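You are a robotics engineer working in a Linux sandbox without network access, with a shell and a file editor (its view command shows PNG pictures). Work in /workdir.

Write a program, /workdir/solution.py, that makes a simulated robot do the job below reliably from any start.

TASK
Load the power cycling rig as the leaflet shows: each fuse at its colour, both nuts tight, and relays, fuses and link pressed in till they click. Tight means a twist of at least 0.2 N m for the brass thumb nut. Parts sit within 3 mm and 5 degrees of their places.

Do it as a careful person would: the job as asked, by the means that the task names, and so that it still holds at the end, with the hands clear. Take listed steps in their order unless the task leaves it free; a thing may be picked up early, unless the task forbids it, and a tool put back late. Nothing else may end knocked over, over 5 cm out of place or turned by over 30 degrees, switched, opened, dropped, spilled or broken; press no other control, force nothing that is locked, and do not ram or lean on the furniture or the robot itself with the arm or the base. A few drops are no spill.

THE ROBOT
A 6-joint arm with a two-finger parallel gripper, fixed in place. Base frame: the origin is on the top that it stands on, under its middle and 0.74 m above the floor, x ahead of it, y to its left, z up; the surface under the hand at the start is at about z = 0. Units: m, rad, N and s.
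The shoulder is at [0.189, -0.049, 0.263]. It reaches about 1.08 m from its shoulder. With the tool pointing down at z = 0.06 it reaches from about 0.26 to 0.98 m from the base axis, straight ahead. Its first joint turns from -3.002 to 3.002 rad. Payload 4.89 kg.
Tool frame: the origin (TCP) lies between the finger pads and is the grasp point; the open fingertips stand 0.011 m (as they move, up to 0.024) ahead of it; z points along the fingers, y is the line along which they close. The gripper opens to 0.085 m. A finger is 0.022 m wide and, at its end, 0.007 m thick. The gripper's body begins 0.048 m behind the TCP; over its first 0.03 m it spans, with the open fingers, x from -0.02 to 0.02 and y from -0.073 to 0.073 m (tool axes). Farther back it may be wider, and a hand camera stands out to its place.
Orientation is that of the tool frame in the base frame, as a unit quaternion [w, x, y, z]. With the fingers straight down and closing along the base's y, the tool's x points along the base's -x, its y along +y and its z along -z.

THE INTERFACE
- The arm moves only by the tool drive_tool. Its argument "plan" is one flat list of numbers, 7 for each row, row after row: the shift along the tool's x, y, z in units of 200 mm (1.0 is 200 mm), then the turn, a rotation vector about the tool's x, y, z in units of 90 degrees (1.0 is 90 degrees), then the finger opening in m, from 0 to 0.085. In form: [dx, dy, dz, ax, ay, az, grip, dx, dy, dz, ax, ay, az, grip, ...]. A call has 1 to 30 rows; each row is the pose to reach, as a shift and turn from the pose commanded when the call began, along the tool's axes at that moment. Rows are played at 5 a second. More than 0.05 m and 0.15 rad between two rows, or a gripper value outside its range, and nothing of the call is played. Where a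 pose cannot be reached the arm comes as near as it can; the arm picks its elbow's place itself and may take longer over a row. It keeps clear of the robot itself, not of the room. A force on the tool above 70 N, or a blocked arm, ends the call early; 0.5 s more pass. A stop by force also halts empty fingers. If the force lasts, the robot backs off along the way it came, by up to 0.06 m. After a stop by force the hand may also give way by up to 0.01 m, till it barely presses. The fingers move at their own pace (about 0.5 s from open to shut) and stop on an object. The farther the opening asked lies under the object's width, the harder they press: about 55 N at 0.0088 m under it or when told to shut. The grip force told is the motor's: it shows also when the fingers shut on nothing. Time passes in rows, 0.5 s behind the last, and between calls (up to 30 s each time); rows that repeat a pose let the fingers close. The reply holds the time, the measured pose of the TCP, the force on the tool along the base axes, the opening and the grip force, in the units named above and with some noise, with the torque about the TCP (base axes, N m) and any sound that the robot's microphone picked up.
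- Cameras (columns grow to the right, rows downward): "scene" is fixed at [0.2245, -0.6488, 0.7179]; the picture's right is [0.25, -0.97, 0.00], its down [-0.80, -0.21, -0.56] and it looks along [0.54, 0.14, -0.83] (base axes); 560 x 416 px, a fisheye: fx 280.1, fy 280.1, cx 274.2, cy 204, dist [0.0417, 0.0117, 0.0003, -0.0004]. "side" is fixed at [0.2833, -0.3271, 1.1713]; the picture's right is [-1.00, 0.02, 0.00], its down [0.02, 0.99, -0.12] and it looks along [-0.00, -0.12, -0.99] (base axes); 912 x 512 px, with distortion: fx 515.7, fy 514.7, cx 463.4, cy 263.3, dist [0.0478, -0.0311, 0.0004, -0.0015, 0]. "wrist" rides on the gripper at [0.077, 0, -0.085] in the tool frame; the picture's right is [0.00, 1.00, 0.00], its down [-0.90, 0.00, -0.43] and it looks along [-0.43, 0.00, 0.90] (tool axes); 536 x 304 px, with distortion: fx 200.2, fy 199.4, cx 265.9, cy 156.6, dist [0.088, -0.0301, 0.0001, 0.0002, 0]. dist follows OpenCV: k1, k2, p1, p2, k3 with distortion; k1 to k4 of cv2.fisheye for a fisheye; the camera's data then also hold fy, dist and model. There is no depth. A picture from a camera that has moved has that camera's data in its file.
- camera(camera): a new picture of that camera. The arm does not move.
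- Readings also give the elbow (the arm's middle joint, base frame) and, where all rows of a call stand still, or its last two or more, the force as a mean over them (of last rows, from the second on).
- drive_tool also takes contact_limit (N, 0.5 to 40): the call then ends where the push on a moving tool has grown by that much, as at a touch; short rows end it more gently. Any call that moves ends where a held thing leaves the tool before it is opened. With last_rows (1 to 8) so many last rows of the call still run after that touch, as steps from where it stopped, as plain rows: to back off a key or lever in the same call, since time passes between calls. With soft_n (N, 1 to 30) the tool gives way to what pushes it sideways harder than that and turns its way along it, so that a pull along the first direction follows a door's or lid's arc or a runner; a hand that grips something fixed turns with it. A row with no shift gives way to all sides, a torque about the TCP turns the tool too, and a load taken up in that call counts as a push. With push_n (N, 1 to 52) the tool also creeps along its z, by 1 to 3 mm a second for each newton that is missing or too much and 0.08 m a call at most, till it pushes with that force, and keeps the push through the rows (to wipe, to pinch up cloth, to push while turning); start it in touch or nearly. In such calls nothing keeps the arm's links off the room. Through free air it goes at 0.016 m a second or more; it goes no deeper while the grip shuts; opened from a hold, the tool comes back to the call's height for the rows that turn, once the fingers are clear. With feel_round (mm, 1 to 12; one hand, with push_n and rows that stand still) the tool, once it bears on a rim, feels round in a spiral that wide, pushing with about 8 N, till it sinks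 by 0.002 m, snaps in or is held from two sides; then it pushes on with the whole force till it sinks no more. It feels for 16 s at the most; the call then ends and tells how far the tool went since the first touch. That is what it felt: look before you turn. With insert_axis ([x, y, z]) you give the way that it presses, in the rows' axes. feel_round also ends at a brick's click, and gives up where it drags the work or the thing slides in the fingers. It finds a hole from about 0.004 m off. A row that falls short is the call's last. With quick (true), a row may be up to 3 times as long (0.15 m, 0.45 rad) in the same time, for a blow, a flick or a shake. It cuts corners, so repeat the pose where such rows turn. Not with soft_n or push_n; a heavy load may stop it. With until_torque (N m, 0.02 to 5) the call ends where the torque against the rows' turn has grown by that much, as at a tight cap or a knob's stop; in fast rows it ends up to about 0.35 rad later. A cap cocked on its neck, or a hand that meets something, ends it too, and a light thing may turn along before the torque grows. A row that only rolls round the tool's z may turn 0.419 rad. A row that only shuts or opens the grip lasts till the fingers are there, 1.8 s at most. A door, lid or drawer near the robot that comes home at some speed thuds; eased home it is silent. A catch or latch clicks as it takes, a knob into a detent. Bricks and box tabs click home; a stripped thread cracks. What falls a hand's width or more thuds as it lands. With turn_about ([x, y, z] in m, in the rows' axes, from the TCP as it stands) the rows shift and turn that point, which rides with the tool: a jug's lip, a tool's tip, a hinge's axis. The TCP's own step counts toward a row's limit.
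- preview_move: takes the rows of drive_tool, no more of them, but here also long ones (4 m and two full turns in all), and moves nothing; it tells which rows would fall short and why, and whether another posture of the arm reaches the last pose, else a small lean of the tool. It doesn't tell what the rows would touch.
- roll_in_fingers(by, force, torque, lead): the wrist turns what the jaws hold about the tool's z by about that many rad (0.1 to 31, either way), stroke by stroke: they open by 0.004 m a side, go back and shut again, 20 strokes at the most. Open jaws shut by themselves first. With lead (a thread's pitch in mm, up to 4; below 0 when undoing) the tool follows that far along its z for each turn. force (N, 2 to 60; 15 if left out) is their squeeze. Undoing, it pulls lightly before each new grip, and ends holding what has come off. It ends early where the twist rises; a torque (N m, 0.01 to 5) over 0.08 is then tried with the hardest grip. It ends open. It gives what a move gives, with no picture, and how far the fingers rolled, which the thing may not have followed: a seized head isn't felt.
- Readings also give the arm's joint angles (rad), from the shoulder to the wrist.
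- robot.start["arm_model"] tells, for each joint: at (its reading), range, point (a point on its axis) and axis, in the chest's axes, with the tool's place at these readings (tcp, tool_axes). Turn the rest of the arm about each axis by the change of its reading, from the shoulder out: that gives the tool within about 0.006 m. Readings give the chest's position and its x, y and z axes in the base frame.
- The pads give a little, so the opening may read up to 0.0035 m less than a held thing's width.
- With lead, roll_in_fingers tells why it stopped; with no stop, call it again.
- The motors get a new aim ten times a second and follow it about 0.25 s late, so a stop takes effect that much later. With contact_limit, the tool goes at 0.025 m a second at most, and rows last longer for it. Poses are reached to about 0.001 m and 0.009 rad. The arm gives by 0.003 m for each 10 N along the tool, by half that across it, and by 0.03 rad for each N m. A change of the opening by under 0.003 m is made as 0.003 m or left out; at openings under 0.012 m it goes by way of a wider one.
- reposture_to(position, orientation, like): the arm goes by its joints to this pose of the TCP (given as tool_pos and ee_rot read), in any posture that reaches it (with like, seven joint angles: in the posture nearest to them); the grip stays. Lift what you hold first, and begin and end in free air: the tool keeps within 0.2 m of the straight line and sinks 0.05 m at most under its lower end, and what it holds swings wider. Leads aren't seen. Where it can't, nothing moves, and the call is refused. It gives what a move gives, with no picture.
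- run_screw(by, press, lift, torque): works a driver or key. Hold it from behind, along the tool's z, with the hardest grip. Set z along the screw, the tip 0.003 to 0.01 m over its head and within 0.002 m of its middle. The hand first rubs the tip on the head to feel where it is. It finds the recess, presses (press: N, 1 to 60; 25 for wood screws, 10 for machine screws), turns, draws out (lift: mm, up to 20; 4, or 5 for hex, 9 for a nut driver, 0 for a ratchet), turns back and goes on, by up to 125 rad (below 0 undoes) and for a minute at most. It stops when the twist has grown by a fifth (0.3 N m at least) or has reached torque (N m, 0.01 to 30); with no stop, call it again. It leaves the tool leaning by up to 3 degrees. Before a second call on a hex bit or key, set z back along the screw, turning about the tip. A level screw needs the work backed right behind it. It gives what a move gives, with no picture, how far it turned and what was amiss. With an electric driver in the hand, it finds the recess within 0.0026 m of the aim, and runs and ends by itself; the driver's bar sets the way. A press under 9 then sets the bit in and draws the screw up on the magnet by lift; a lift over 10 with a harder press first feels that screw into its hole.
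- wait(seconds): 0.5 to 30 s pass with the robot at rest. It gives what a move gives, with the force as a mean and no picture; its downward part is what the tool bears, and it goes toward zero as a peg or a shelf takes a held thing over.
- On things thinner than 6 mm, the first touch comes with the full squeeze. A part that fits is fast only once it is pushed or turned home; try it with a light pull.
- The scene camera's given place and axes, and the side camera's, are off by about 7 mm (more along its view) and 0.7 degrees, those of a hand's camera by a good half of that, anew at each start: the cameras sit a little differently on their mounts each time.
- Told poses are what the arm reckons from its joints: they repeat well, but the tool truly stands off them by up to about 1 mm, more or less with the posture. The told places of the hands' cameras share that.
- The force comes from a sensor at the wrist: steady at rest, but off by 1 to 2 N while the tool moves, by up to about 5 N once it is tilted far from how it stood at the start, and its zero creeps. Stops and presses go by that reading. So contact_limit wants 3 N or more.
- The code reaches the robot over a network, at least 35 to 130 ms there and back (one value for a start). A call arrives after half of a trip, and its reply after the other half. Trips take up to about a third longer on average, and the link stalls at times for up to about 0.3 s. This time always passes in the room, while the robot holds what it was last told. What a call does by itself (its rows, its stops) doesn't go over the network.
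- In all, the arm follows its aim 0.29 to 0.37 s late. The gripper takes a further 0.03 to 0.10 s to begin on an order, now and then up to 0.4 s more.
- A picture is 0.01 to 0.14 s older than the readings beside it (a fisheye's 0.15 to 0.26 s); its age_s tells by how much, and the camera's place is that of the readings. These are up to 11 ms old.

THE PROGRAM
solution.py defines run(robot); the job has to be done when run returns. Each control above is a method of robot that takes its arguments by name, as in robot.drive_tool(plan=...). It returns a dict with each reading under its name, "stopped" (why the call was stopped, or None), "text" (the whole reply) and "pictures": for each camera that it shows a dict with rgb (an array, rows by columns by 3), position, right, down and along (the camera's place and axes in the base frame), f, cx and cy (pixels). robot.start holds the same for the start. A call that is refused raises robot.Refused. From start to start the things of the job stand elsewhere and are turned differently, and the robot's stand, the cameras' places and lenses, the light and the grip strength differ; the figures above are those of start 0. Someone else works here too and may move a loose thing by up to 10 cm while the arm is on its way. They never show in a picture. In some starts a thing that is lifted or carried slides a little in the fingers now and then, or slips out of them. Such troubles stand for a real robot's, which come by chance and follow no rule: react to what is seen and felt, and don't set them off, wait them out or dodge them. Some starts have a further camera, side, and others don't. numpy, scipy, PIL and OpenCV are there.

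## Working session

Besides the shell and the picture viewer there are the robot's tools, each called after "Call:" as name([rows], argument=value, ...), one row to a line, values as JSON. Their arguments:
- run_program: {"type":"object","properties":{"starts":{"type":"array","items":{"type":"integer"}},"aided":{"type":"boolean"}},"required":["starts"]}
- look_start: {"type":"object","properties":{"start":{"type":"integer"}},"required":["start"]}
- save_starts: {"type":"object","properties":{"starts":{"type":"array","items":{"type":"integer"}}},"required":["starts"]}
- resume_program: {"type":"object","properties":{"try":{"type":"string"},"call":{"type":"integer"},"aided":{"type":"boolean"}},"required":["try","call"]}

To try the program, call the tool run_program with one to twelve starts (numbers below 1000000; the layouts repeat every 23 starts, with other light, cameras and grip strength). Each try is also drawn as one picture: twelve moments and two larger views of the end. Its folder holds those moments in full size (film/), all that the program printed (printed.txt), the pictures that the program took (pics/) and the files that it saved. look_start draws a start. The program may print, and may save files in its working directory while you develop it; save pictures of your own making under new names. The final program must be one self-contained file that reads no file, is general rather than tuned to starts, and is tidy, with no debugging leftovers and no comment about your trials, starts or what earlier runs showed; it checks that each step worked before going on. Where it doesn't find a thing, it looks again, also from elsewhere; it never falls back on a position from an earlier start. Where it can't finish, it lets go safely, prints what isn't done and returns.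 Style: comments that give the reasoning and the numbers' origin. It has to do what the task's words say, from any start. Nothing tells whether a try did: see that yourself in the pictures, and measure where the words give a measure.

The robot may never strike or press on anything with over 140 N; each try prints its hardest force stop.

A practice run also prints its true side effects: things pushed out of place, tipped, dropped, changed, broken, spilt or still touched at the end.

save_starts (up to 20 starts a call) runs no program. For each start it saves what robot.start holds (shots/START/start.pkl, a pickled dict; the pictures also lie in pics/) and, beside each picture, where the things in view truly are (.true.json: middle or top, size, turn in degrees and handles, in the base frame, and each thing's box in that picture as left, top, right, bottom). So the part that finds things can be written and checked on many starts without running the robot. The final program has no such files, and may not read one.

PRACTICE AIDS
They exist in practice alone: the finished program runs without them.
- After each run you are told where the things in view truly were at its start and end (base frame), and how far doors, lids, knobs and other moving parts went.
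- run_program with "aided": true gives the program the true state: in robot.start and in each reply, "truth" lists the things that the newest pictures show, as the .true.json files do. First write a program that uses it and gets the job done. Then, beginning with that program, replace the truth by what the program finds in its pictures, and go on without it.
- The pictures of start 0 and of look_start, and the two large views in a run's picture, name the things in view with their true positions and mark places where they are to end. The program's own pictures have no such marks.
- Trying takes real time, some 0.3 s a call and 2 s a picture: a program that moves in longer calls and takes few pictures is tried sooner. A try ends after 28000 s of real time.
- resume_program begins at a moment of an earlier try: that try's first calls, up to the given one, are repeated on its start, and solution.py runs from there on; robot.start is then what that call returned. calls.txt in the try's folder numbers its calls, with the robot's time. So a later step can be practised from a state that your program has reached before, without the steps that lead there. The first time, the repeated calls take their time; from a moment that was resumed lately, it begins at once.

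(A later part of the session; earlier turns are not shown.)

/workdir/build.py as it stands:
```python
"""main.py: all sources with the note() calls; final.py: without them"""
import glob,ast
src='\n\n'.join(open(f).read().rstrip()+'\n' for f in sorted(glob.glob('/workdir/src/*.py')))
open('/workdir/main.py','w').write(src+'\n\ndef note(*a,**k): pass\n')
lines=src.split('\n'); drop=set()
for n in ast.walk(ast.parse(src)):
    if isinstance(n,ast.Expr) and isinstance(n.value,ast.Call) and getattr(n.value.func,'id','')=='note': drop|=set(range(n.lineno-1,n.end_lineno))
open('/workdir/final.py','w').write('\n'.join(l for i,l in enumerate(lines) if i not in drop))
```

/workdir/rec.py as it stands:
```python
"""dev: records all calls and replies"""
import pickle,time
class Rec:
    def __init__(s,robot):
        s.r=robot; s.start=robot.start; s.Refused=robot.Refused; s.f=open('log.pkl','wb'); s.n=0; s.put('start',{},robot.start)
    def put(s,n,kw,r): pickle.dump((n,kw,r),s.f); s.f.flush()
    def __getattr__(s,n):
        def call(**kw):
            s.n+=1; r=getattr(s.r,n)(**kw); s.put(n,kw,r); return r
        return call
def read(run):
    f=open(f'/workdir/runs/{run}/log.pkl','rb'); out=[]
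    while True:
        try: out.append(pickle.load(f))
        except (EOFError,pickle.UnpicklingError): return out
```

```bash
cd /workdir && cat t17.py t18.py devrun.py; python3 -m pyflakes final.py 2>&1 | head
```

```text
from dev import *
from geo import tpose
KN={'test module':MODULE,'heat sink':SINK,'clamp bar':BAR,'plug-in relay':RELAY,**{c+' fuse':k for c,k in FUSES.items()}}
def err(kind,f,t,dx):
    d=np.linalg.norm(f[:3,3]-dx-t['centre'])*1000; tilt=angle_between(f[:3,2],UP)/DEG
    if kind is BAR: tilt=min(tilt,180-tilt)
    return d,abs(tilt-t['tilt'])
class A: pass
def job(s):
    cam,V,rig=dataset(s); V=V[5:]; cam.white=mat_colour(V,rig); a=A(); b=Bench(a); b.mat=b.rig=rig; t0=time.time()
    P=b.parts_in([b.painted(v) for v in V],b.ground_grid(apply(rig,[0.05,0,0]),0.22,0.48))
    pickle.dump((rig,[(p.kind.name,p.frame,p.merit) for p in P]),open(f'v/parts{s}.pkl','wb'))
    dx=rig[:3,3]-rig_of(s%23)[:3,3]-[0.0007,0,0]; out='%d n=%d %.0fs min %.2f'%(s,len(P),time.time()-t0,min(p.merit for p in P))
    for t in truth(s%23):
        kind=KN[t['name']]; c=[p for p in P if p.kind is kind]
        if not c: out+=' none '+kind.name; continue
        p=min(c,key=lambda p:err(kind,p.frame,t,dx)[0]); d,an=err(kind,p.frame,t,dx)
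        if d>2.5 or an>8: out+=' | %s d%.1f a%.0f m%.2f'%(kind.name,d,an,p.merit)
    print(out,flush=True)
if __name__=='__main__':
    import multiprocessing as mp
    cv2.setNumThreads(1)
    with mp.Pool(2) as p: p.map(job,ALL,1)
from dev import *
K={k.name:k for k in KIT}
class A: pass
def reloc(b,p,pl):
    S=b.solids(p); n=0
    for k,(start,G) in enumerate(taking_ways(p,S,b.random)):
        for spot in b.free_spots(p.frame[:3,3],S):
            for m in putting_moves(p.kind,start,G,spot,S):
                n+=1; f=fitting_moves(Part(p.kind,m.goal),pl,b.rig,S)
                if f and f[0].grasp['worth']>9: return 'k%d n%d w%.0f l%.0f/%.0f up%.1f d%.2f>%.0f'%(k,n,m.grasp['worth'],lean_of(start@m.grasp['tool'])/DEG,lean_of(m.goal@m.grasp['tool'])/DEG,m.goal[2,2],np.linalg.norm(spot-p.frame[:3,3]),f[0].grasp['worth'])
        if k>=1: return 'NO n%d'%n
    return 'NONE'
def job(s):
    rig,P=pickle.load(open(f'v/parts{s}.pkl','rb')); b=Bench(A()); b.mat=b.rig=rig; b.loose=[Part(K[n],f,m) for n,f,m in P]
    out='%d:'%s; t0=time.time()
    for step in leaflet_steps(['orange','yellow','red','green']):
        todo=list(step); out+=' |'
        while todo:
            opts=[]
            for p in b.loose:
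                pl=next((x for x in todo if x.kind is p.kind),None)
                if pl: 
                    m=fitting_moves(p,pl,rig,b.solids(p)); opts.append((m[0].grasp['worth'] if m else -9,p,pl,m))
                    if m and m[0].grasp['worth']>15: break
            w,p,pl,m=max(opts,key=lambda o:o[0])
            if not m:
                t1=time.time(); out+=' R%s[%s %.0fs]'%(p.kind.name[:3],reloc(b,p,pl),time.time()-t1)
            todo=[x for x in todo if x is not pl]; b.loose.remove(p); b.fitted.append(Part(p.kind,pl.frame))
    print(out,'%.0fs'%(time.time()-t0),flush=True)
if __name__=='__main__':
    import multiprocessing as mp
    cv2.setNumThreads(1)
    with mp.Pool(2) as p: p.map(job,[int(a) for a in sys.argv[1:]] or ALL,1)
"""dev: runs main with logging: notes.txt, notes.pkl, log.pkl"""
import sys,pickle,time,traceback,os
os.environ['OMP_NUM_THREADS']=os.environ['OPENBLAS_NUM_THREADS']='1'
sys.path.insert(0,'/workdir')
import numpy as np, main, cv2
from rec import Rec
cv2.setNumThreads(1)
def fmt(a):
    if isinstance(a,np.ndarray): return '['+' '.join('%.1f'%x for x in a.ravel())+']'
    if isinstance(a,(float,np.floating)): return '%.3g'%a if abs(a)<100 else '%.1f'%a
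    return str(a)
def plain(x):
    if isinstance(x,main.Part): return (x.kind.name,x.frame.copy(),x.merit)
    if isinstance(x,main.View): return ('view',x.call)
    if isinstance(x,(list,tuple)): return [plain(y) for y in x]
    return x
def start(robot):
    r=Rec(robot); job=[]; f=open('notes.txt','w'); g=open('notes.pkl','wb'); t0=time.time()
    J=main.Job.__init__
    def init(s,robot): J(s,robot); job.append(s)
    main.Job.__init__=init
    L=main.Arm.look
    def look(s): v=L(s); v.call=r.n; return v
    main.Arm.look=look
    def note(tag,*a,keep=None):
        j=job[-1]; b=j.bench
        f.write('%d t%.0f r%.0f %s %s\n'%(r.n,j.arm.reply['time'],time.time()-t0,tag,' '.join(map(fmt,a)))); f.flush()
        pickle.dump(dict(call=r.n,tag=tag,args=a,keep=plain(keep),rig=b.rig,mat=b.mat,loose=plain(b.loose),fitted=plain(b.fitted),filled=list(j.filled),held=plain(j.held),mount=j.arm.camera.mount_error,white=j.arm.camera.white,told=j.arm.camera.told,grip=j.arm.grip),g); g.flush()
    main.note=note
    return r
def run(robot):
    import json
    cfg=json.load(open('/workdir/only.json')); only=cfg.get(os.getcwd().split('start')[-1]); S=main.leaflet_steps
    main.MOST_SETBACKS=cfg.get('setbacks',main.MOST_SETBACKS); t0=time.time(); G=main.Job.go_on
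    main.Job.go_on=lambda s: G(s) if time.time()-t0<cfg.get('limit',1e9) else print('TIME LIMIT')
    if only: main.leaflet_steps=lambda c:[S(c)[k] for k in only]
    r=start(robot); p=cfg.get('drops',{}).get(os.getcwd().split('start')[-1],0); rng=np.random.default_rng(int(os.getcwd().split('start')[-1])); P=main.Arm.play; PL=main.Arm.plan; drop=[]
    def play(s,rows,**how):
        if how.get('quick') and s.grip==0 and len(rows)<24 and rng.random()<p:
            k=int(len(rows)*rng.random()**0.6); main.note('DROP',k,len(rows),rows[k][:3,3]*1000); drop[:]=[k,s.opening+0.008]; rows=list(rows)+[rows[-1]]*6
        try: P(s,rows,**how)
        finally: drop.clear()
    def plan(s,rows,st):
        out=PL(s,rows,st)
        for j in range(drop[0],min(drop[0]+3,len(rows))) if drop else (): out[7*j+6]=drop[1]
        return out
    main.Arm.play,main.Arm.plan=play,plan
    try: main.run(r)
    except Exception: print(traceback.format_exc()[-1500:])
def resumed(robot,run,call):
    """a Job in the state of the last note at or before the call"""
    import dev
    N=[n for n in dev.notes(run) if n['call']<=call]; n=N[-1]; st=dev.rec.read(run)[0][2]
    r=start(robot); now=r.start; r.start=st; job=main.Job(r); r.start=now; arm,b=job.arm,job.bench
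    L=dev.rec.read(run); i=call
    while L[i][0] in('camera','preview_move'): i-=1
    arm.read(L[i][2]); arm.grip=next(l[1]['plan'][6] for l in L[i::-1] if l[0]=='drive_tool')
    arm.camera.mount_error,arm.camera.white=n['mount'],n['white']; b.rig,b.mat=n['rig'],n['mat']
    b.loose=[dev.part_of(t) for t in n['loose']]; b.fitted=[dev.part_of(t) for t in n['fitted']]; job.filled=dict(zip(n['filled'],b.fitted))
    job.held=dev.part_of(n['held']) if n['held'] else None
    return job,n
python3.13: No module named pyflakes
```

```bash
cd /workdir && export OMP_NUM_THREADS=1 OPENBLAS_NUM_THREADS=1 && python3 build.py && sed -i "s/b=Bench(a); b.mat=b.rig=rig; t0/b=Bench(a); b.mat=b.rig=rig; b.colours=['orange','yellow','red','green']; t0/" t17.py && sed -i "s/putting_moves(p.kind,start/putting_moves(p.kind,p.kind.rests,start/" t18.py && timeout 570 python3 t17.py
```

```text
0 n=20 39s min 0.92
5 n=20 45s min 0.79
13 n=20 40s min 0.82 | heat sink d7.1 a1 m0.82
15 n=20 52s min 0.88
23 n=20 52s min 0.87
24 n=20 50s min 0.96
25 n=20 38s min 0.75
26 n=20 46s min 0.96
27 n=20 38s min 0.86
28 n=20 38s min 0.86 | module d3.6 a1 m0.96
29 n=20 40s min 0.93
30 n=20 40s min 0.85
31 n=20 45s min 0.85
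32 n=20 43s min 0.85 | heat sink d2.0 a68 m0.85
33 n=20 50s min 0.90
34 n=20 38s min 0.83
35 n=20 41s min 0.70
37 n=20 45s min 0.79 | heat sink d8.7 a1 m0.79
```

```bash
cd /workdir && echo '{"drops":{"65":0.15,"66":0.15,"70":0.15},"setbacks":12,"limit":7000}' > only.json && rm -rf src_023 && cp -r src src_023
```

```text
(no output)
```

Call:
run_program(starts=[59,60,61,62,63,64,65,66,69,70,71,74])

```text
start 59: the program ran to its end; ended at 1681 s after 778 calls; force stops 0; side effects: none; picture: runs/023_start59/film.png
truly, at the start (base frame, m): test module middle [0.429, -0.57, 0.015], turned -81.0 degrees; heat sink middle [0.414, -0.763, 0.019], turned -37.0 degrees; test module middle [0.474, -0.677, 0.015], turned -157.0 degrees; heat sink middle [0.502, -0.768, 0.019], turned -162.0 degrees; test module middle [0.57, -0.767, 0.015], turned 124.0 degrees; heat sink middle [0.413, -0.705, 0.019], turned 24.0 degrees; test module middle [0.406, -0.647, 0.015], turned 59.0 degrees; heat sink middle [0.558, -0.628, 0.019], turned 159.0 degrees; clamp bar middle [0.513, -0.39, 0.021], turned 90.0 degrees; plug-in relay middle [0.457, -0.209, 0.016], turned 35.0 degrees; orange fuse middle [0.585, -0.067, 0.012], turned -154.0 degrees; plug-in relay middle [0.482, -0.129, 0.016], turned 94.0 degrees; yellow fuse middle [0.578, -0.19, 0.013], turned 117.0 degrees; plug-in relay middle [0.45, -0.084, 0.016], turned 72.0 degrees; red fuse middle [0.59, -0.016, 0.013], turned 90.0 degrees; plug-in relay middle [0.515, -0.06, 0.016], turned -22.0 degrees
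truly, at the end (base frame, m): test module middle [0.348, -0.418, 0.043], turned -90.0 degrees; heat sink middle [0.414, -0.763, 0.019], turned -37.0 degrees; test module middle [0.348, -0.474, 0.043], turned -90.0 degrees; heat sink middle [0.502, -0.768, 0.019], turned -162.0 degrees; test module middle [0.495, -0.69, 0.015], turned -180.0 degrees; heat sink middle [0.413, -0.705, 0.019], turned 24.0 degrees; test module middle [0.348, -0.362, 0.043], turned -90.0 degrees; heat sink middle [0.558, -0.628, 0.019], turned 159.0 degrees; clamp bar middle [0.513, -0.39, 0.021], turned 90.0 degrees; plug-in relay middle [0.457, -0.209, 0.016], turned 35.0 degrees; orange fuse middle [0.585, -0.067, 0.012], turned -154.0 degrees; plug-in relay middle [0.482, -0.129, 0.016], turned 94.0 degrees; yellow fuse middle [0.578, -0.19, 0.013], turned 117.0 degrees; plug-in relay middle [0.45, -0.084, 0.016], turned 72.0 degrees; red fuse middle [0.59, -0.016, 0.012], turned 90.0 degrees; plug-in relay middle [0.515, -0.06, 0.016], turned -22.0 degrees
Setback: the module isn't where it was.
TIME LIMIT
Not done: channel 3's module, channel 4's module, channel 1's heat sink, channel 2's heat sink, channel 3's heat sink, channel 4's heat sink, the clamp bar, nut 1, nut 2, channel 1's relay, channel 2's relay, channel 3's relay, channel 4's relay, channel 1's orange fuse, channel 2's yellow fuse, channel 3's red fuse, channel 4's green fuse, the link, tightening the nuts.

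start 60: the program ran to its end; ended at 1585 s after 1017 calls; force stops 0; side effects: none; picture: runs/023_start60/film.png
truly, at the start (base frame, m): test module middle [0.473, -0.85, 0.015], turned -1.0 degrees; heat sink middle [0.432, -0.718, 0.019], turned 180.0 degrees; test module middle [0.551, -0.677, 0.011], turned 90.0 degrees; heat sink middle [0.468, -0.91, 0.019], turned 70.0 degrees; test module middle [0.36, -0.806, 0.015], turned -166.0 degrees; heat sink middle [0.343, -0.741, 0.019], turned 57.0 degrees; test module middle [0.538, -0.846, 0.015], turned -107.0 degrees; heat sink middle [0.341, -0.915, 0.019], turned -168.0 degrees; clamp bar middle [0.464, -0.54, 0.021], turned 90.0 degrees; plug-in relay middle [0.445, -0.362, 0.026], turned 90.0 degrees; orange fuse middle [0.481, -0.253, 0.012], turned 177.0 degrees; plug-in relay middle [0.445, -0.305, 0.026], turned 90.0 degrees; yellow fuse middle [0.479, -0.386, 0.012], turned 139.0 degrees; plug-in relay middle [0.396, -0.242, 0.016], turned 101.0 degrees; red fuse middle [0.48, -0.151, 0.009], turned -43.0 degrees; plug-in relay middle [0.418, -0.144, 0.008], turned -81.0 degrees
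truly, at the end (base frame, m): test module middle [0.299, -0.512, 0.043], turned 90.0 degrees; heat sink middle [0.299, -0.568, 0.061], turned 90.0 degrees; test module middle [0.299, -0.568, 0.043], turned -90.0 degrees; heat sink middle [0.299, -0.512, 0.06], turned 90.0 degrees; test module middle [0.299, -0.623, 0.043], turned 90.0 degrees; heat sink middle [0.298, -0.623, 0.061], turned 90.0 degrees; test module middle [0.299, -0.456, 0.043], turned -90.0 degrees; heat sink middle [0.299, -0.455, 0.06], turned -91.0 degrees; clamp bar middle [0.299, -0.54, 0.076], turned -90.0 degrees; plug-in relay middle [0.351, -0.623, 0.05], turned 90.0 degrees; orange fuse middle [0.395, -0.624, 0.05], turned -90.0 degrees; plug-in relay middle [0.351, -0.567, 0.05], turned -90.0 degrees; yellow fuse middle [0.395, -0.568, 0.05], turned -91.0 degrees; plug-in relay middle [0.351, -0.511, 0.05], turned -90.0 degrees; red fuse middle [0.395, -0.511, 0.05], turned -92.0 degrees; plug-in relay middle [0.351, -0.456, 0.05], turned -90.0 degrees
Setback: the heat sink isn't where it was.
The rig is loaded.

start 61: the program ran to its end; ended at 1487 s after 900 calls; force stops 0; side effects: none; picture: runs/023_start61/film.png
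truly, at the start (base frame, m): test module middle [0.193, -0.815, 0.015], turned 139.0 degrees; heat sink middle [0.367, -0.375, 0.019], turned 64.0 degrees; test module middle [0.296, -0.777, 0.015], turned -42.0 degrees; heat sink middle [0.213, -0.665, 0.019], turned 74.0 degrees; test module middle [0.198, -0.715, 0.015], turned 2.0 degrees; heat sink middle [0.365, -0.54, 0.019], turned 27.0 degrees; test module middle [0.402, -0.783, 0.012], turned -71.0 degrees; heat sink middle [0.278, -0.865, 0.019], turned -67.0 degrees; clamp bar middle [0.314, -0.49, 0.021], turned 90.0 degrees; plug-in relay middle [0.22, -0.311, 0.016], turned -39.0 degrees; orange fuse middle [0.377, -0.196, 0.013], turned -97.0 degrees; plug-in relay middle [0.255, -0.262, 0.016], turned -109.0 degrees; yellow fuse middle [0.352, -0.312, 0.026], turned 90.0 degrees; plug-in relay middle [0.253, -0.209, 0.016], turned -177.0 degrees; red fuse middle [0.351, -0.103, 0.008], turned -179.0 degrees; plug-in relay middle [0.226, -0.099, 0.012], turned -84.0 degrees
truly, at the end (base frame, m): test module middle [0.15, -0.462, 0.043], turned -90.0 degrees; heat sink middle [0.15, -0.461, 0.061], turned 89.0 degrees; test module middle [0.149, -0.573, 0.043], turned -91.0 degrees; heat sink middle [0.15, -0.517, 0.061], turned 90.0 degrees; test module middle [0.151, -0.406, 0.043], turned -90.0 degrees; heat sink middle [0.15, -0.406, 0.06], turned -90.0 degrees; test module middle [0.15, -0.517, 0.043], turned -90.0 degrees; heat sink middle [0.149, -0.573, 0.061], turned -90.0 degrees; clamp bar middle [0.149, -0.489, 0.077], turned 90.0 degrees; plug-in relay middle [0.201, -0.573, 0.05], turned -91.0 degrees; orange fuse middle [0.245, -0.574, 0.05], turned -91.0 degrees; plug-in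 relay middle [0.202, -0.517, 0.05], turned -91.0 degrees; yellow fuse middle [0.246, -0.518, 0.05], turned 90.0 degrees; plug-in relay middle [0.202, -0.461, 0.05], turned -91.0 degrees; red fuse middle [0.246, -0.462, 0.051], turned -91.0 degrees; plug-in relay middle [0.203, -0.406, 0.05], turned -91.0 degrees
The rig is loaded.

start 62: the program ran to its end; ended at 1855 s after 1505 calls; force stops 0; side effects: none; picture: runs/023_start62/film.png
truly, at the start (base frame, m): test module middle [0.376, -0.832, 0.011], turned -3.0 degrees; heat sink middle [0.279, -0.651, 0.019], turned -101.0 degrees; test module middle [0.422, -0.734, 0.015], turned -127.0 degrees; heat sink middle [0.45, -0.816, 0.016], turned -179.0 degrees; test module middle [0.286, -0.809, 0.015], turned -94.0 degrees; heat sink middle [0.341, -0.763, 0.019], turned -44.0 degrees; test module middle [0.41, -0.641, 0.015], turned -135.0 degrees; heat sink middle [0.268, -0.758, 0.019], turned 1.0 degrees; clamp bar middle [0.364, -0.44, 0.021], turned 90.0 degrees; plug-in relay middle [0.367, -0.243, 0.016], turned -138.0 degrees; orange fuse middle [0.388, -0.113, 0.021], turned 2.0 degrees; plug-in relay middle [0.314, -0.224, 0.016], turned -7.0 degrees; yellow fuse middle [0.439, -0.277, 0.013], turned -69.0 degrees; plug-in relay middle [0.303, -0.147, 0.016], turned 9.0 degrees; red fuse middle [0.448, -0.101, 0.01], turned -143.0 degrees; plug-in relay middle [0.318, -0.073, 0.016], turned -138.0 degrees
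truly, at the end (base frame, m): test module middle [0.199, -0.356, 0.043], turned 90.0 degrees; heat sink middle [0.199, -0.524, 0.061], turned -90.0 degrees; test module middle [0.199, -0.467, 0.043], turned 90.0 degrees; heat sink middle [0.2, -0.356, 0.061], turned -90.0 degrees; test module middle [0.199, -0.524, 0.043], turned -90.0 degrees; heat sink middle [0.199, -0.412, 0.061], turned 90.0 degrees; test module middle [0.199, -0.412, 0.043], turned 90.0 degrees; heat sink middle [0.199, -0.468, 0.061], turned -90.0 degrees; clamp bar middle [0.199, -0.44, 0.076], turned 90.0 degrees; plug-in relay middle [0.251, -0.356, 0.05], turned -90.0 degrees; orange fuse middle [0.386, -0.113, 0.02], turned 1.0 degrees; plug-in relay middle [0.251, -0.524, 0.05], turned -89.0 degrees; yellow fuse middle [0.295, -0.468, 0.05], turned -90.0 degrees; plug-in relay middle [0.251, -0.467, 0.05], turned -90.0 degrees; red fuse middle [0.295, -0.412, 0.05], turned -89.0 degrees; plug-in relay middle [0.251, -0.412, 0.05], turned -91.0 degrees
Setback: the hand can't take the orange fuse.
Setback: the hand can't take the orange fuse.
Setback: the hand can't take the orange fuse.
Setback: the hand can't take the orange fuse.
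Setback: the hand can't take the orange fuse.
Setback: the hand can't take the orange fuse.
Setback: the hand can't take the orange fuse.
Setback: the hand can't take the orange fuse.
Setback: the hand can't take the orange fuse.
Setback: the hand can't take the orange fuse.
Setback: the hand can't take the orange fuse.
Setback: the hand can't take the orange fuse.
Setback: the hand can't take the orange fuse.
Not done: channel 1's orange fuse, the link.

start 63: the program ran to its end; ended at 1613 s after 1110 calls; force stops 0; side effects: none; picture: runs/023_start63/film.png
truly, at the start (base frame, m): test module middle [0.341, -0.761, 0.015], turned 93.0 degrees; heat sink middle [0.266, -0.711, 0.019], turned 9.0 degrees; test module middle [0.342, -0.671, 0.015], turned 93.0 degrees; heat sink middle [0.233, -0.797, 0.019], turned 29.0 degrees; test module middle [0.245, -0.865, 0.015], turned -14.0 degrees; heat sink middle [0.29, -0.771, 0.019], turned 105.0 degrees; test module middle [0.452, -0.792, 0.012], turned 24.0 degrees; heat sink middle [0.332, -0.839, 0.019], turned 180.0 degrees; clamp bar middle [0.364, -0.49, 0.021], turned 90.0 degrees; plug-in relay middle [0.345, -0.312, 0.026], turned 90.0 degrees; orange fuse middle [0.402, -0.198, 0.026], turned 90.0 degrees; plug-in relay middle [0.267, -0.243, 0.016], turned 91.0 degrees; yellow fuse middle [0.427, -0.355, 0.013], turned 53.0 degrees; plug-in relay middle [0.296, -0.196, 0.016], turned -42.0 degrees; red fuse middle [0.371, -0.141, 0.013], turned 12.0 degrees; plug-in relay middle [0.263, -0.13, 0.016], turned 148.0 degrees
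truly, at the end (base frame, m): test module middle [0.2, -0.405, 0.043], turned 90.0 degrees; heat sink middle [0.199, -0.573, 0.061], turned -90.0 degrees; test module middle [0.199, -0.573, 0.043], turned 90.0 degrees; heat sink middle [0.199, -0.461, 0.061], turned 90.0 degrees; test module middle [0.199, -0.517, 0.043], turned 90.0 degrees; heat sink middle [0.199, -0.517, 0.061], turned 90.0 degrees; test module middle [0.2, -0.461, 0.043], turned 90.0 degrees; heat sink middle [0.199, -0.405, 0.061], turned -91.0 degrees; clamp bar middle [0.199, -0.49, 0.077], turned 90.0 degrees; plug-in relay middle [0.251, -0.572, 0.051], turned 90.0 degrees; orange fuse middle [0.295, -0.574, 0.05], turned -90.0 degrees; plug-in relay middle [0.251, -0.517, 0.05], turned -91.0 degrees; yellow fuse middle [0.295, -0.518, 0.05], turned 92.0 degrees; plug-in relay middle [0.251, -0.461, 0.05], turned -89.0 degrees; red fuse middle [0.296, -0.462, 0.05], turned -90.0 degrees; plug-in relay middle [0.252, -0.405, 0.05], turned -90.0 degrees
Setback: there is no part in the fingers.
Setback: there is no part in the fingers.
Setback: the link doesn't go in.
The rig is loaded.

start 64: the program ran to its end; ended at 1421 s after 885 calls; force stops 0; side effects: none; picture: runs/023_start64/film.png
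truly, at the start (base frame, m): test module middle [0.264, -0.787, 0.015], turned 65.0 degrees; heat sink middle [0.357, -0.811, 0.019], turned -74.0 degrees; test module middle [0.448, -0.79, 0.012], turned 94.0 degrees; heat sink middle [0.304, -0.711, 0.019], turned 65.0 degrees; test module middle [0.28, -0.644, 0.015], turned 89.0 degrees; heat sink middle [0.421, -0.48, 0.019], turned 158.0 degrees; test module middle [0.418, -0.74, 0.015], turned -17.0 degrees; heat sink middle [0.417, -0.601, 0.019], turned -124.0 degrees; clamp bar middle [0.364, -0.44, 0.021], turned 90.0 degrees; plug-in relay middle [0.345, -0.262, 0.026], turned 90.0 degrees; orange fuse middle [0.452, -0.18, 0.009], turned -42.0 degrees; plug-in relay middle [0.295, -0.226, 0.016], turned -98.0 degrees; yellow fuse middle [0.425, -0.273, 0.013], turned -86.0 degrees; plug-in relay middle [0.276, -0.138, 0.016], turned -2.0 degrees; red fuse middle [0.426, -0.12, 0.013], turned -103.0 degrees; plug-in relay middle [0.334, -0.048, 0.008], turned 89.0 degrees
truly, at the end (base frame, m): test module middle [0.199, -0.412, 0.043], turned -90.0 degrees; heat sink middle [0.199, -0.412, 0.061], turned -90.0 degrees; test module middle [0.2, -0.356, 0.043], turned -90.0 degrees; heat sink middle [0.2, -0.468, 0.061], turned -90.0 degrees; test module middle [0.199, -0.524, 0.043], turned 90.0 degrees; heat sink middle [0.199, -0.355, 0.06], turned 90.0 degrees; test module middle [0.199, -0.468, 0.043], turned -90.0 degrees; heat sink middle [0.199, -0.524, 0.061], turned 90.0 degrees; clamp bar middle [0.199, -0.44, 0.077], turned 90.0 degrees; plug-in relay middle [0.251, -0.523, 0.05], turned 89.0 degrees; orange fuse middle [0.295, -0.523, 0.05], turned -91.0 degrees; plug-in relay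 middle [0.252, -0.355, 0.05], turned -91.0 degrees; yellow fuse middle [0.295, -0.467, 0.05], turned -90.0 degrees; plug-in relay middle [0.251, -0.468, 0.05], turned -91.0 degrees; red fuse middle [0.295, -0.412, 0.05], turned -90.0 degrees; plug-in relay middle [0.251, -0.411, 0.05], turned -91.0 degrees
Setback: the fingers met something beside the red fuse.
The rig is loaded.

start 65: the program ran to its end; ended at 1238 s after 929 calls; force stops 0; side effects: none; picture: runs/023_start65/film.png
truly, at the start (base frame, m): test module middle [0.299, -0.817, 0.015], turned 2.0 degrees; heat sink middle [0.381, -0.749, 0.019], turned -71.0 degrees; test module middle [0.438, -0.747, 0.015], turned -20.0 degrees; heat sink middle [0.32, -0.931, 0.016], turned 86.0 degrees; test module middle [0.495, -0.85, 0.014], turned 70.0 degrees; heat sink middle [0.358, -0.857, 0.019], turned 104.0 degrees; test module middle [0.462, -0.926, 0.013], turned -93.0 degrees; heat sink middle [0.3, -0.734, 0.019], turned 166.0 degrees; clamp bar middle [0.414, -0.54, 0.021], turned 90.0 degrees; plug-in relay middle [0.395, -0.362, 0.026], turned 90.0 degrees; orange fuse middle [0.452, -0.248, 0.026], turned 90.0 degrees; plug-in relay middle [0.342, -0.343, 0.016], turned 174.0 degrees; yellow fuse middle [0.428, -0.362, 0.013], turned -79.0 degrees; plug-in relay middle [0.31, -0.271, 0.016], turned -72.0 degrees; red fuse middle [0.492, -0.224, 0.012], turned 63.0 degrees; plug-in relay middle [0.395, -0.191, 0.026], turned 90.0 degrees
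truly, at the end (base frame, m): test module middle [0.211, -0.756, 0.015], turned -92.0 degrees; heat sink middle [0.381, -0.749, 0.019], turned -71.0 degrees; test module middle [0.25, -0.624, 0.043], turned -90.0 degrees; heat sink middle [0.32, -0.931, 0.016], turned 87.0 degrees; test module middle [0.249, -0.512, 0.043], turned 90.0 degrees; heat sink middle [0.358, -0.857, 0.019], turned 104.0 degrees; test module middle [0.249, -0.569, 0.043], turned 90.0 degrees; heat sink middle [0.3, -0.734, 0.019], turned 166.0 degrees; clamp bar middle [0.414, -0.54, 0.021], turned 90.0 degrees; plug-in relay middle [0.395, -0.362, 0.026], turned 90.0 degrees; orange fuse middle [0.452, -0.248, 0.026], turned 90.0 degrees; plug-in relay middle [0.342, -0.343, 0.016], turned 174.0 degrees; yellow fuse middle [0.428, -0.362, 0.013], turned -79.0 degrees; plug-in relay middle [0.31, -0.271, 0.016], turned -72.0 degrees; red fuse middle [0.493, -0.224, 0.012], turned 64.0 degrees; plug-in relay middle [0.395, -0.191, 0.026], turned 90.0 degrees
Setback: there is no part in the fingers.
Setback: there is no part in the fingers.
Setback: there is no part in the fingers.
Setback: there is no part in the fingers.
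Setback: there is no part in the fingers.
Setback: no part was found for channel 4's module.
Setback: no part was found for channel 4's module.
Setback: no part was found for channel 4's module.
Setback: no part was found for channel 4's module.
Setback: no part was found for channel 4's module.
Setback: no part was found for channel 4's module.
Setback: no part was found for channel 4's module.
Setback: no part was found for channel 4's module.
Not done: channel 4's module, channel 1's heat sink, channel 2's heat sink, channel 3's heat sink, channel 4's heat sink, the clamp bar, nut 1, nut 2, channel 1's relay, channel 2's relay, channel 3's relay, channel 4's relay, channel 1's orange fuse, channel 2's yellow fuse, channel 3's red fuse, channel 4's green fuse, the link, tightening the nuts.

start 66: the program ran to its end; ended at 2178 s after 1467 calls; force stops 0; side effects: none; picture: runs/023_start66/film.png
truly, at the start (base frame, m): test module middle [0.4, -0.919, 0.015], turned -88.0 degrees; heat sink middle [0.257, -0.805, 0.019], turned -12.0 degrees; test module middle [0.425, -0.783, 0.015], turned 91.0 degrees; heat sink middle [0.291, -0.907, 0.019], turned -179.0 degrees; test module middle [0.433, -0.603, 0.015], turned 142.0 degrees; heat sink middle [0.358, -0.726, 0.019], turned 38.0 degrees; test module middle [0.234, -0.858, 0.015], turned -146.0 degrees; heat sink middle [0.239, -0.751, 0.019], turned -175.0 degrees; clamp bar middle [0.364, -0.54, 0.021], turned 90.0 degrees; plug-in relay middle [0.284, -0.36, 0.016], turned -1.0 degrees; orange fuse middle [0.448, -0.258, 0.01], turned -12.0 degrees; plug-in relay middle [0.371, -0.3, 0.016], turned -5.0 degrees; yellow fuse middle [0.374, -0.35, 0.013], turned -78.0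 degrees; plug-in relay middle [0.278, -0.285, 0.016], turned 162.0 degrees; red fuse middle [0.385, -0.143, 0.008], turned 67.0 degrees; plug-in relay middle [0.304, -0.198, 0.016], turned 172.0 degrees
truly, at the end (base frame, m): test module middle [0.2, -0.456, 0.043], turned 90.0 degrees; heat sink middle [0.199, -0.567, 0.06], turned 90.0 degrees; test module middle [0.2, -0.511, 0.043], turned 90.0 degrees; heat sink middle [0.2, -0.455, 0.061], turned -90.0 degrees; test module middle [0.199, -0.624, 0.043], turned 90.0 degrees; heat sink middle [0.199, -0.624, 0.06], turned 90.0 degrees; test module middle [0.199, -0.568, 0.043], turned -90.0 degrees; heat sink middle [0.199, -0.511, 0.06], turned 90.0 degrees; clamp bar middle [0.199, -0.539, 0.076], turned 90.0 degrees; plug-in relay middle [0.251, -0.623, 0.05], turned -90.0 degrees; orange fuse middle [0.295, -0.624, 0.05], turned -91.0 degrees; plug-in relay middle [0.252, -0.511, 0.05], turned 90.0 degrees; yellow fuse middle [0.295, -0.567, 0.05], turned -90.0 degrees; plug-in relay middle [0.251, -0.568, 0.05], turned -90.0 degrees; red fuse middle [0.283, -0.326, 0.013], turned 32.0 degrees; plug-in relay middle [0.252, -0.455, 0.05], turned -90.0 degrees
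Setback: there is no part in the fingers.
Setback: there is no part in the fingers.
Setback: there is no part in the fingers.
Setback: there is no part in the fingers.
Setback: there is no part in the fingers.
Setback: channel 3's relay doesn't go in.
Setback: there is no part in the fingers.
Setback: channel 2's yellow fuse isn't in its place.
TIME LIMIT
Not done: channel 2's yellow fuse, channel 3's red fuse, the link.

start 69: the program ran to its end; ended at 1449 s after 878 calls; force stops 0; side effects: none; picture: runs/023_start69/film.png
truly, at the start (base frame, m): test module middle [0.255, -0.777, 0.015], turned -100.0 degrees; heat sink middle [0.269, -0.682, 0.019], turned 45.0 degrees; test module middle [0.317, -0.624, 0.015], turned 83.0 degrees; heat sink middle [0.308, -0.762, 0.019], turned 80.0 degrees; test module middle [0.451, -0.59, 0.013], turned 46.0 degrees; heat sink middle [0.45, -0.727, 0.017], turned 171.0 degrees; test module middle [0.365, -0.757, 0.015], turned 109.0 degrees; heat sink middle [0.444, -0.642, 0.018], turned -174.0 degrees; clamp bar middle [0.364, -0.44, 0.021], turned 90.0 degrees; plug-in relay middle [0.295, -0.276, 0.016], turned -165.0 degrees; orange fuse middle [0.38, -0.107, 0.013], turned 176.0 degrees; plug-in relay middle [0.267, -0.187, 0.016], turned -45.0 degrees; yellow fuse middle [0.429, -0.245, 0.013], turned -54.0 degrees; plug-in relay middle [0.278, -0.146, 0.016], turned -82.0 degrees; red fuse middle [0.367, -0.05, 0.01], turned -161.0 degrees; plug-in relay middle [0.316, -0.08, 0.016], turned -141.0 degrees
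truly, at the end (base frame, m): test module middle [0.2, -0.355, 0.043], turned -90.0 degrees; heat sink middle [0.199, -0.468, 0.061], turned 90.0 degrees; test module middle [0.199, -0.467, 0.043], turned 90.0 degrees; heat sink middle [0.2, -0.411, 0.061], turned 89.0 degrees; test module middle [0.199, -0.523, 0.043], turned -90.0 degrees; heat sink middle [0.2, -0.355, 0.06], turned 90.0 degrees; test module middle [0.199, -0.412, 0.043], turned 89.0 degrees; heat sink middle [0.199, -0.523, 0.061], turned -90.0 degrees; clamp bar middle [0.199, -0.438, 0.077], turned 90.0 degrees; plug-in relay middle [0.251, -0.467, 0.05], turned -90.0 degrees; orange fuse middle [0.295, -0.524, 0.05], turned -89.0 degrees; plug-in relay middle [0.252, -0.355, 0.05], turned -90.0 degrees; yellow fuse middle [0.295, -0.468, 0.05], turned -90.0 degrees; plug-in relay middle [0.252, -0.411, 0.05], turned -91.0 degrees; red fuse middle [0.296, -0.412, 0.05], turned -91.0 degrees; plug-in relay middle [0.251, -0.523, 0.05], turned -90.0 degrees
The rig is loaded.

start 70: the program ran to its end; ended at 2173 s after 1369 calls; force stops 0; side effects: none; picture: runs/023_start70/film.png
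truly, at the start (base frame, m): test module middle [0.505, -0.794, 0.015], turned -105.0 degrees; heat sink middle [0.538, -0.563, 0.019], turned 1.0 degrees; test module middle [0.377, -0.85, 0.015], turned -107.0 degrees; heat sink middle [0.524, -0.706, 0.019], turned -141.0 degrees; test module middle [0.358, -0.929, 0.013], turned -69.0 degrees; heat sink middle [0.456, -0.899, 0.019], turned -73.0 degrees; test module middle [0.339, -0.718, 0.015], turned -53.0 degrees; heat sink middle [0.537, -0.871, 0.019], turned -175.0 degrees; clamp bar middle [0.464, -0.54, 0.021], turned 90.0 degrees; plug-in relay middle [0.376, -0.361, 0.016], turned 179.0 degrees; orange fuse middle [0.525, -0.211, 0.012], turned 128.0 degrees; plug-in relay middle [0.447, -0.334, 0.016], turned -104.0 degrees; yellow fuse middle [0.55, -0.373, 0.01], turned 63.0 degrees; plug-in relay middle [0.472, -0.249, 0.016], turned 166.0 degrees; red fuse middle [0.502, -0.15, 0.01], turned 157.0 degrees; plug-in relay middle [0.408, -0.188, 0.016], turned 157.0 degrees
truly, at the end (base frame, m): test module middle [0.299, -0.624, 0.043], turned 90.0 degrees; heat sink middle [0.299, -0.568, 0.061], turned 90.0 degrees; test module middle [0.299, -0.567, 0.043], turned 90.0 degrees; heat sink middle [0.299, -0.624, 0.061], turned -90.0 degrees; test module middle [0.299, -0.456, 0.042], turned 89.0 degrees; heat sink middle [0.299, -0.512, 0.061], turned -90.0 degrees; test module middle [0.299, -0.512, 0.043], turned -90.0 degrees; heat sink middle [0.299, -0.456, 0.06], turned -90.0 degrees; clamp bar middle [0.298, -0.539, 0.077], turned -90.0 degrees; plug-in relay middle [0.376, -0.361, 0.016], turned 179.0 degrees; orange fuse middle [0.525, -0.211, 0.012], turned 128.0 degrees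; plug-in relay middle [0.447, -0.334, 0.016], turned -104.0 degrees; yellow fuse middle [0.552, -0.373, 0.008], turned 64.0 degrees; plug-in relay middle [0.472, -0.249, 0.016], turned 166.0 degrees; red fuse middle [0.502, -0.148, 0.007], turned 158.0 degrees; plug-in relay middle [0.408, -0.188, 0.016], turned 157.0 degrees
Setback: there is no part in the fingers.
Setback: there is no part in the fingers.
Setback: there is no part in the fingers.
Setback: there is no part in the fingers.
Setback: there is no part in the fingers.
Setback: there is no part in the fingers.
Setback: there is no part in the fingers.
TIME LIMIT
Not done: nut 1, nut 2, channel 1's relay, channel 2's relay, channel 3's relay, channel 4's relay, channel 1's orange fuse, channel 2's yellow fuse, channel 3's red fuse, channel 4's green fuse, the link.

start 71: the program ran to its end; ended at 1557 s after 1027 calls; force stops 0; side effects: none; picture: runs/023_start71/film.png
truly, at the start (base frame, m): test module middle [0.449, -0.682, 0.012], turned 88.0 degrees; heat sink middle [0.435, -0.74, 0.019], turned -94.0 degrees; test module middle [0.419, -0.446, 0.015], turned 180.0 degrees; heat sink middle [0.257, -0.743, 0.019], turned 19.0 degrees; test module middle [0.356, -0.809, 0.015], turned 76.0 degrees; heat sink middle [0.274, -0.822, 0.019], turned -87.0 degrees; test module middle [0.318, -0.728, 0.015], turned -162.0 degrees; heat sink middle [0.434, -0.861, 0.019], turned -175.0 degrees; clamp bar middle [0.364, -0.49, 0.021], turned 90.0 degrees; plug-in relay middle [0.345, -0.312, 0.026], turned 90.0 degrees; orange fuse middle [0.402, -0.198, 0.026], turned 90.0 degrees; plug-in relay middle [0.289, -0.239, 0.016], turned 176.0 degrees; yellow fuse middle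 [0.406, -0.359, 0.013], turned -163.0 degrees; plug-in relay middle [0.289, -0.172, 0.016], turned -178.0 degrees; red fuse middle [0.402, -0.141, 0.026], turned 90.0 degrees; plug-in relay middle [0.264, -0.139, 0.016], turned -86.0 degrees
truly, at the end (base frame, m): test module middle [0.199, -0.405, 0.043], turned 89.0 degrees; heat sink middle [0.198, -0.573, 0.061], turned -90.0 degrees; test module middle [0.199, -0.461, 0.043], turned -90.0 degrees; heat sink middle [0.198, -0.517, 0.061], turned -90.0 degrees; test module middle [0.198, -0.517, 0.043], turned -90.0 degrees; heat sink middle [0.198, -0.461, 0.061], turned -90.0 degrees; test module middle [0.198, -0.573, 0.043], turned -90.0 degrees; heat sink middle [0.199, -0.405, 0.06], turned -90.0 degrees; clamp bar middle [0.199, -0.489, 0.077], turned 90.0 degrees; plug-in relay middle [0.251, -0.405, 0.05], turned 91.0 degrees; orange fuse middle [0.294, -0.573, 0.05], turned 90.0 degrees; plug-in relay middle [0.251, -0.517, 0.05], turned -90.0 degrees; yellow fuse middle [0.295, -0.517, 0.051], turned -90.0 degrees; plug-in relay middle [0.25, -0.461, 0.05], turned -91.0 degrees; red fuse middle [0.295, -0.461, 0.05], turned -91.0 degrees; plug-in relay middle [0.25, -0.573, 0.05], turned -91.0 degrees
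Setback: no part was found for channel 4's relay.
Setback: there is no part in the fingers.
The rig is loaded.

start 74: the program ran to its end; ended at 1813 s after 1143 calls; force stops 0; side effects: none; picture: runs/023_start74/film.png
truly, at the start (base frame, m): test module middle [0.344, -0.879, 0.015], turned -66.0 degrees; heat sink middle [0.367, -0.792, 0.019], turned -114.0 degrees; test module middle [0.376, -0.725, 0.015], turned -88.0 degrees; heat sink middle [0.432, -0.775, 0.019], turned -180.0 degrees; test module middle [0.478, -0.861, 0.015], turned -126.0 degrees; heat sink middle [0.509, -0.741, 0.019], turned 63.0 degrees; test module middle [0.549, -0.918, 0.013], turned 167.0 degrees; heat sink middle [0.425, -0.926, 0.018], turned -97.0 degrees; clamp bar middle [0.463, -0.54, 0.021], turned 90.0 degrees; plug-in relay middle [0.407, -0.371, 0.016], turned -118.0 degrees; orange fuse middle [0.53, -0.221, 0.012], turned 73.0 degrees; plug-in relay middle [0.395, -0.275, 0.016], turned -120.0 degrees; yellow fuse middle [0.525, -0.355, 0.012], turned -2.0 degrees; plug-in relay middle [0.444, -0.248, 0.026], turned 90.0 degrees; red fuse middle [0.526, -0.157, 0.012], turned 135.0 degrees; plug-in relay middle [0.38, -0.147, 0.012], turned 118.0 degrees
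truly, at the end (base frame, m): test module middle [0.299, -0.568, 0.043], turned 90.0 degrees; heat sink middle [0.298, -0.511, 0.061], turned 90.0 degrees; test module middle [0.298, -0.623, 0.043], turned -90.0 degrees; heat sink middle [0.299, -0.624, 0.061], turned -90.0 degrees; test module middle [0.298, -0.512, 0.043], turned -90.0 degrees; heat sink middle [0.298, -0.567, 0.061], turned -90.0 degrees; test module middle [0.298, -0.456, 0.043], turned -90.0 degrees; heat sink middle [0.298, -0.456, 0.06], turned 90.0 degrees; clamp bar middle [0.299, -0.539, 0.077], turned -90.0 degrees; plug-in relay middle [0.351, -0.455, 0.05], turned -90.0 degrees; orange fuse middle [0.395, -0.623, 0.05], turned -90.0 degrees; plug-in relay middle [0.351, -0.568, 0.05], turned -90.0 degrees; yellow fuse middle [0.395, -0.568, 0.051], turned -91.0 degrees; plug-in relay middle [0.351, -0.512, 0.05], turned -90.0 degrees; red fuse middle [0.395, -0.512, 0.05], turned 89.0 degrees; plug-in relay middle [0.35, -0.624, 0.05], turned -90.0 degrees
Setback: there is no part in the fingers.
Setback: the relay isn't where it was.
Setback: there is no part in the fingers.
The rig is loaded.
```

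```bash
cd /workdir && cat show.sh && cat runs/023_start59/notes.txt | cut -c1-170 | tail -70
```

```text
grep -v -e pregrasp -e ' grip ' -e ' follow ' -e ' stage ' runs/$1/notes.txt | cut -d' ' -f1,4- | sed 's/stopped in row//; s/: the force on the tool.*//; s/channel //; s/the twist at the wrist rose.*//' | cut -c1-110 | awk -v a=${2:-0} -v b=${3:-99999} '$1>=a && $1<=b' | awk '{if($2=="close"||$2=="TROUBLE"||$2=="survey"||$2=="inspect")printf "\n"; else printf " | "; printf "%s",$0} END{print ""}'
386 t722 r3208 grip 0.026 0.0259 [0.3 -0.1 0.9]
387 t723 r3215 move None 20.8 4.28 5
401 t738 r3263 close module 1.16 [99.6 -299.5 15.5] 1.02
405 t771 r3455 pregrasp 1.16 1.18
408 t776 r3475 grip 0.04 0.04 [0.2 0.5 1.8]
409 t778 r3480 move None 20.8 4.23 5
423 t793 r3527 close module 1.15 [99.9 -300.9 15.4] 0.749
427 t826 r3697 pregrasp 1.15 1.16
430 t830 r3708 grip 0.026 0.0259 [0.5 -0.1 0.9]
431 t832 r3712 move None 20.9 4.25 5
446 t849 r3747 close module 1.09 [100.5 -299.2 15.6] 1.23
450 t881 r3901 pregrasp 1.09 1.19
453 t886 r3909 grip 0.04 0.04 [0.6 0.1 0.4]
454 t887 r3912 move None 20.9 3.91 5
468 t902 r3947 close module 1.16 [99.5 -300.1 15.3] 0.944
473 t937 r4123 pregrasp 1.16 1.21
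476 t942 r4130 grip 0.04 0.04 [0.3 0.2 0.6]
477 t943 r4133 move None 20.8 4.06 5
492 t962 r4176 close module 1.13 [99.5 -299.8 15.6] 0.571
496 t994 r4347 pregrasp 1.13 1.16
499 t999 r4362 grip 0.04 0.04 [-0.1 0.3 0.3]
500 t1001 r4366 move None 21 0.571 0
515 t1019 r4411 close module 1.13 [99.8 -300.1 15.1] 1.21
519 t1051 r4576 pregrasp 1.13 1.22
522 t1056 r4597 grip 0.04 0.04 [0.3 0.1 0.4]
523 t1058 r4606 move None 20.7 1.21 0
537 t1073 r4652 close module 1.16 [99.9 -299.6 15.3] 0.591
541 t1106 r4813 pregrasp 1.16 1.15
544 t1111 r4831 grip 0.04 0.04 [0.2 0.3 0.7]
545 t1112 r4837 move None 20.9 0.591 0
559 t1128 r4889 close module 1.1 [99.9 -299.7 15.4] 0.622
563 t1162 r5070 pregrasp 1.1 1.19
566 t1166 r5083 grip 0.04 0.04 [0.0 0.2 0.5]
567 t1168 r5089 move None 20.8 0.622 0
582 t1185 r5141 close module 1.19 [100.6 -299.8 15.0] 0.922
586 t1217 r5302 pregrasp 1.19 1.16
589 t1222 r5314 grip 0.026 0.0259 [0.4 0.2 0.6]
590 t1224 r5320 move None 20.7 0.922 0
604 t1239 r5373 close module 1.17 [100.5 -299.9 15.0] 0.421
609 t1274 r5586 pregrasp 1.17 1.2
612 t1279 r5598 grip 0.026 0.0259 [-0.3 0.2 1.2]
613 t1280 r5604 move None 20.7 0.421 0
627 t1296 r5642 close module 1.17 [101.0 -299.8 15.1] 1.27
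632 t1330 r5868 pregrasp 1.17 1.21
635 t1335 r5875 grip 0.026 0.0259 [0.3 -0.1 0.5]
636 t1336 r5879 move None 20.7 1.27 0
651 t1353 r5921 close module 1.16 [99.5 -299.8 15.6] 1.2
655 t1386 r6136 pregrasp 1.16 1.27
658 t1391 r6147 grip 0.026 0.0259 [0.0 0.1 0.8]
659 t1393 r6152 move None 20.8 4.32 5
673 t1409 r6193 close module 1.1 [100.2 -300.3 15.1] 1.07
678 t1443 r6372 pregrasp 1.1 1.1
681 t1448 r6381 grip 0.026 0.0259 [0.1 -0.1 0.6]
682 t1449 r6385 move None 20.7 1.07 0
696 t1467 r6421 close module 1.17 [100.0 -300.3 15.6] 1.3
701 t1501 r6579 pregrasp 1.17 1.12
704 t1506 r6587 grip 0.04 0.04 [0.4 0.0 0.3]
705 t1507 r6591 move None 20.9 3.75 5
719 t1522 r6628 close module 1.09 [99.8 -299.9 15.9] 1.62
723 t1556 r6793 pregrasp 1.09 1.15
726 t1560 r6799 grip 0.04 0.04 [0.6 0.1 0.3]
727 t1562 r6802 move None 20.9 3.87 5
742 t1579 r6826 close module 1.17 [99.0 -300.1 15.1] 0.68
746 t1611 r6953 pregrasp 1.17 1.2
749 t1616 r6959 grip 0.026 0.0259 [0.7 0.2 0.5]
750 t1617 r6961 move None 20.7 0.68 0
764 t1633 r6989 close module 1.17 [100.1 -300.2 15.0] 0.558
768 t1665 r7121 pregrasp 1.17 1.18
771 t1670 r7127 grip 0.026 0.0259 [0.3 0.2 0.8]
772 t1671 r7130 move None 20.7 0.558 0
```

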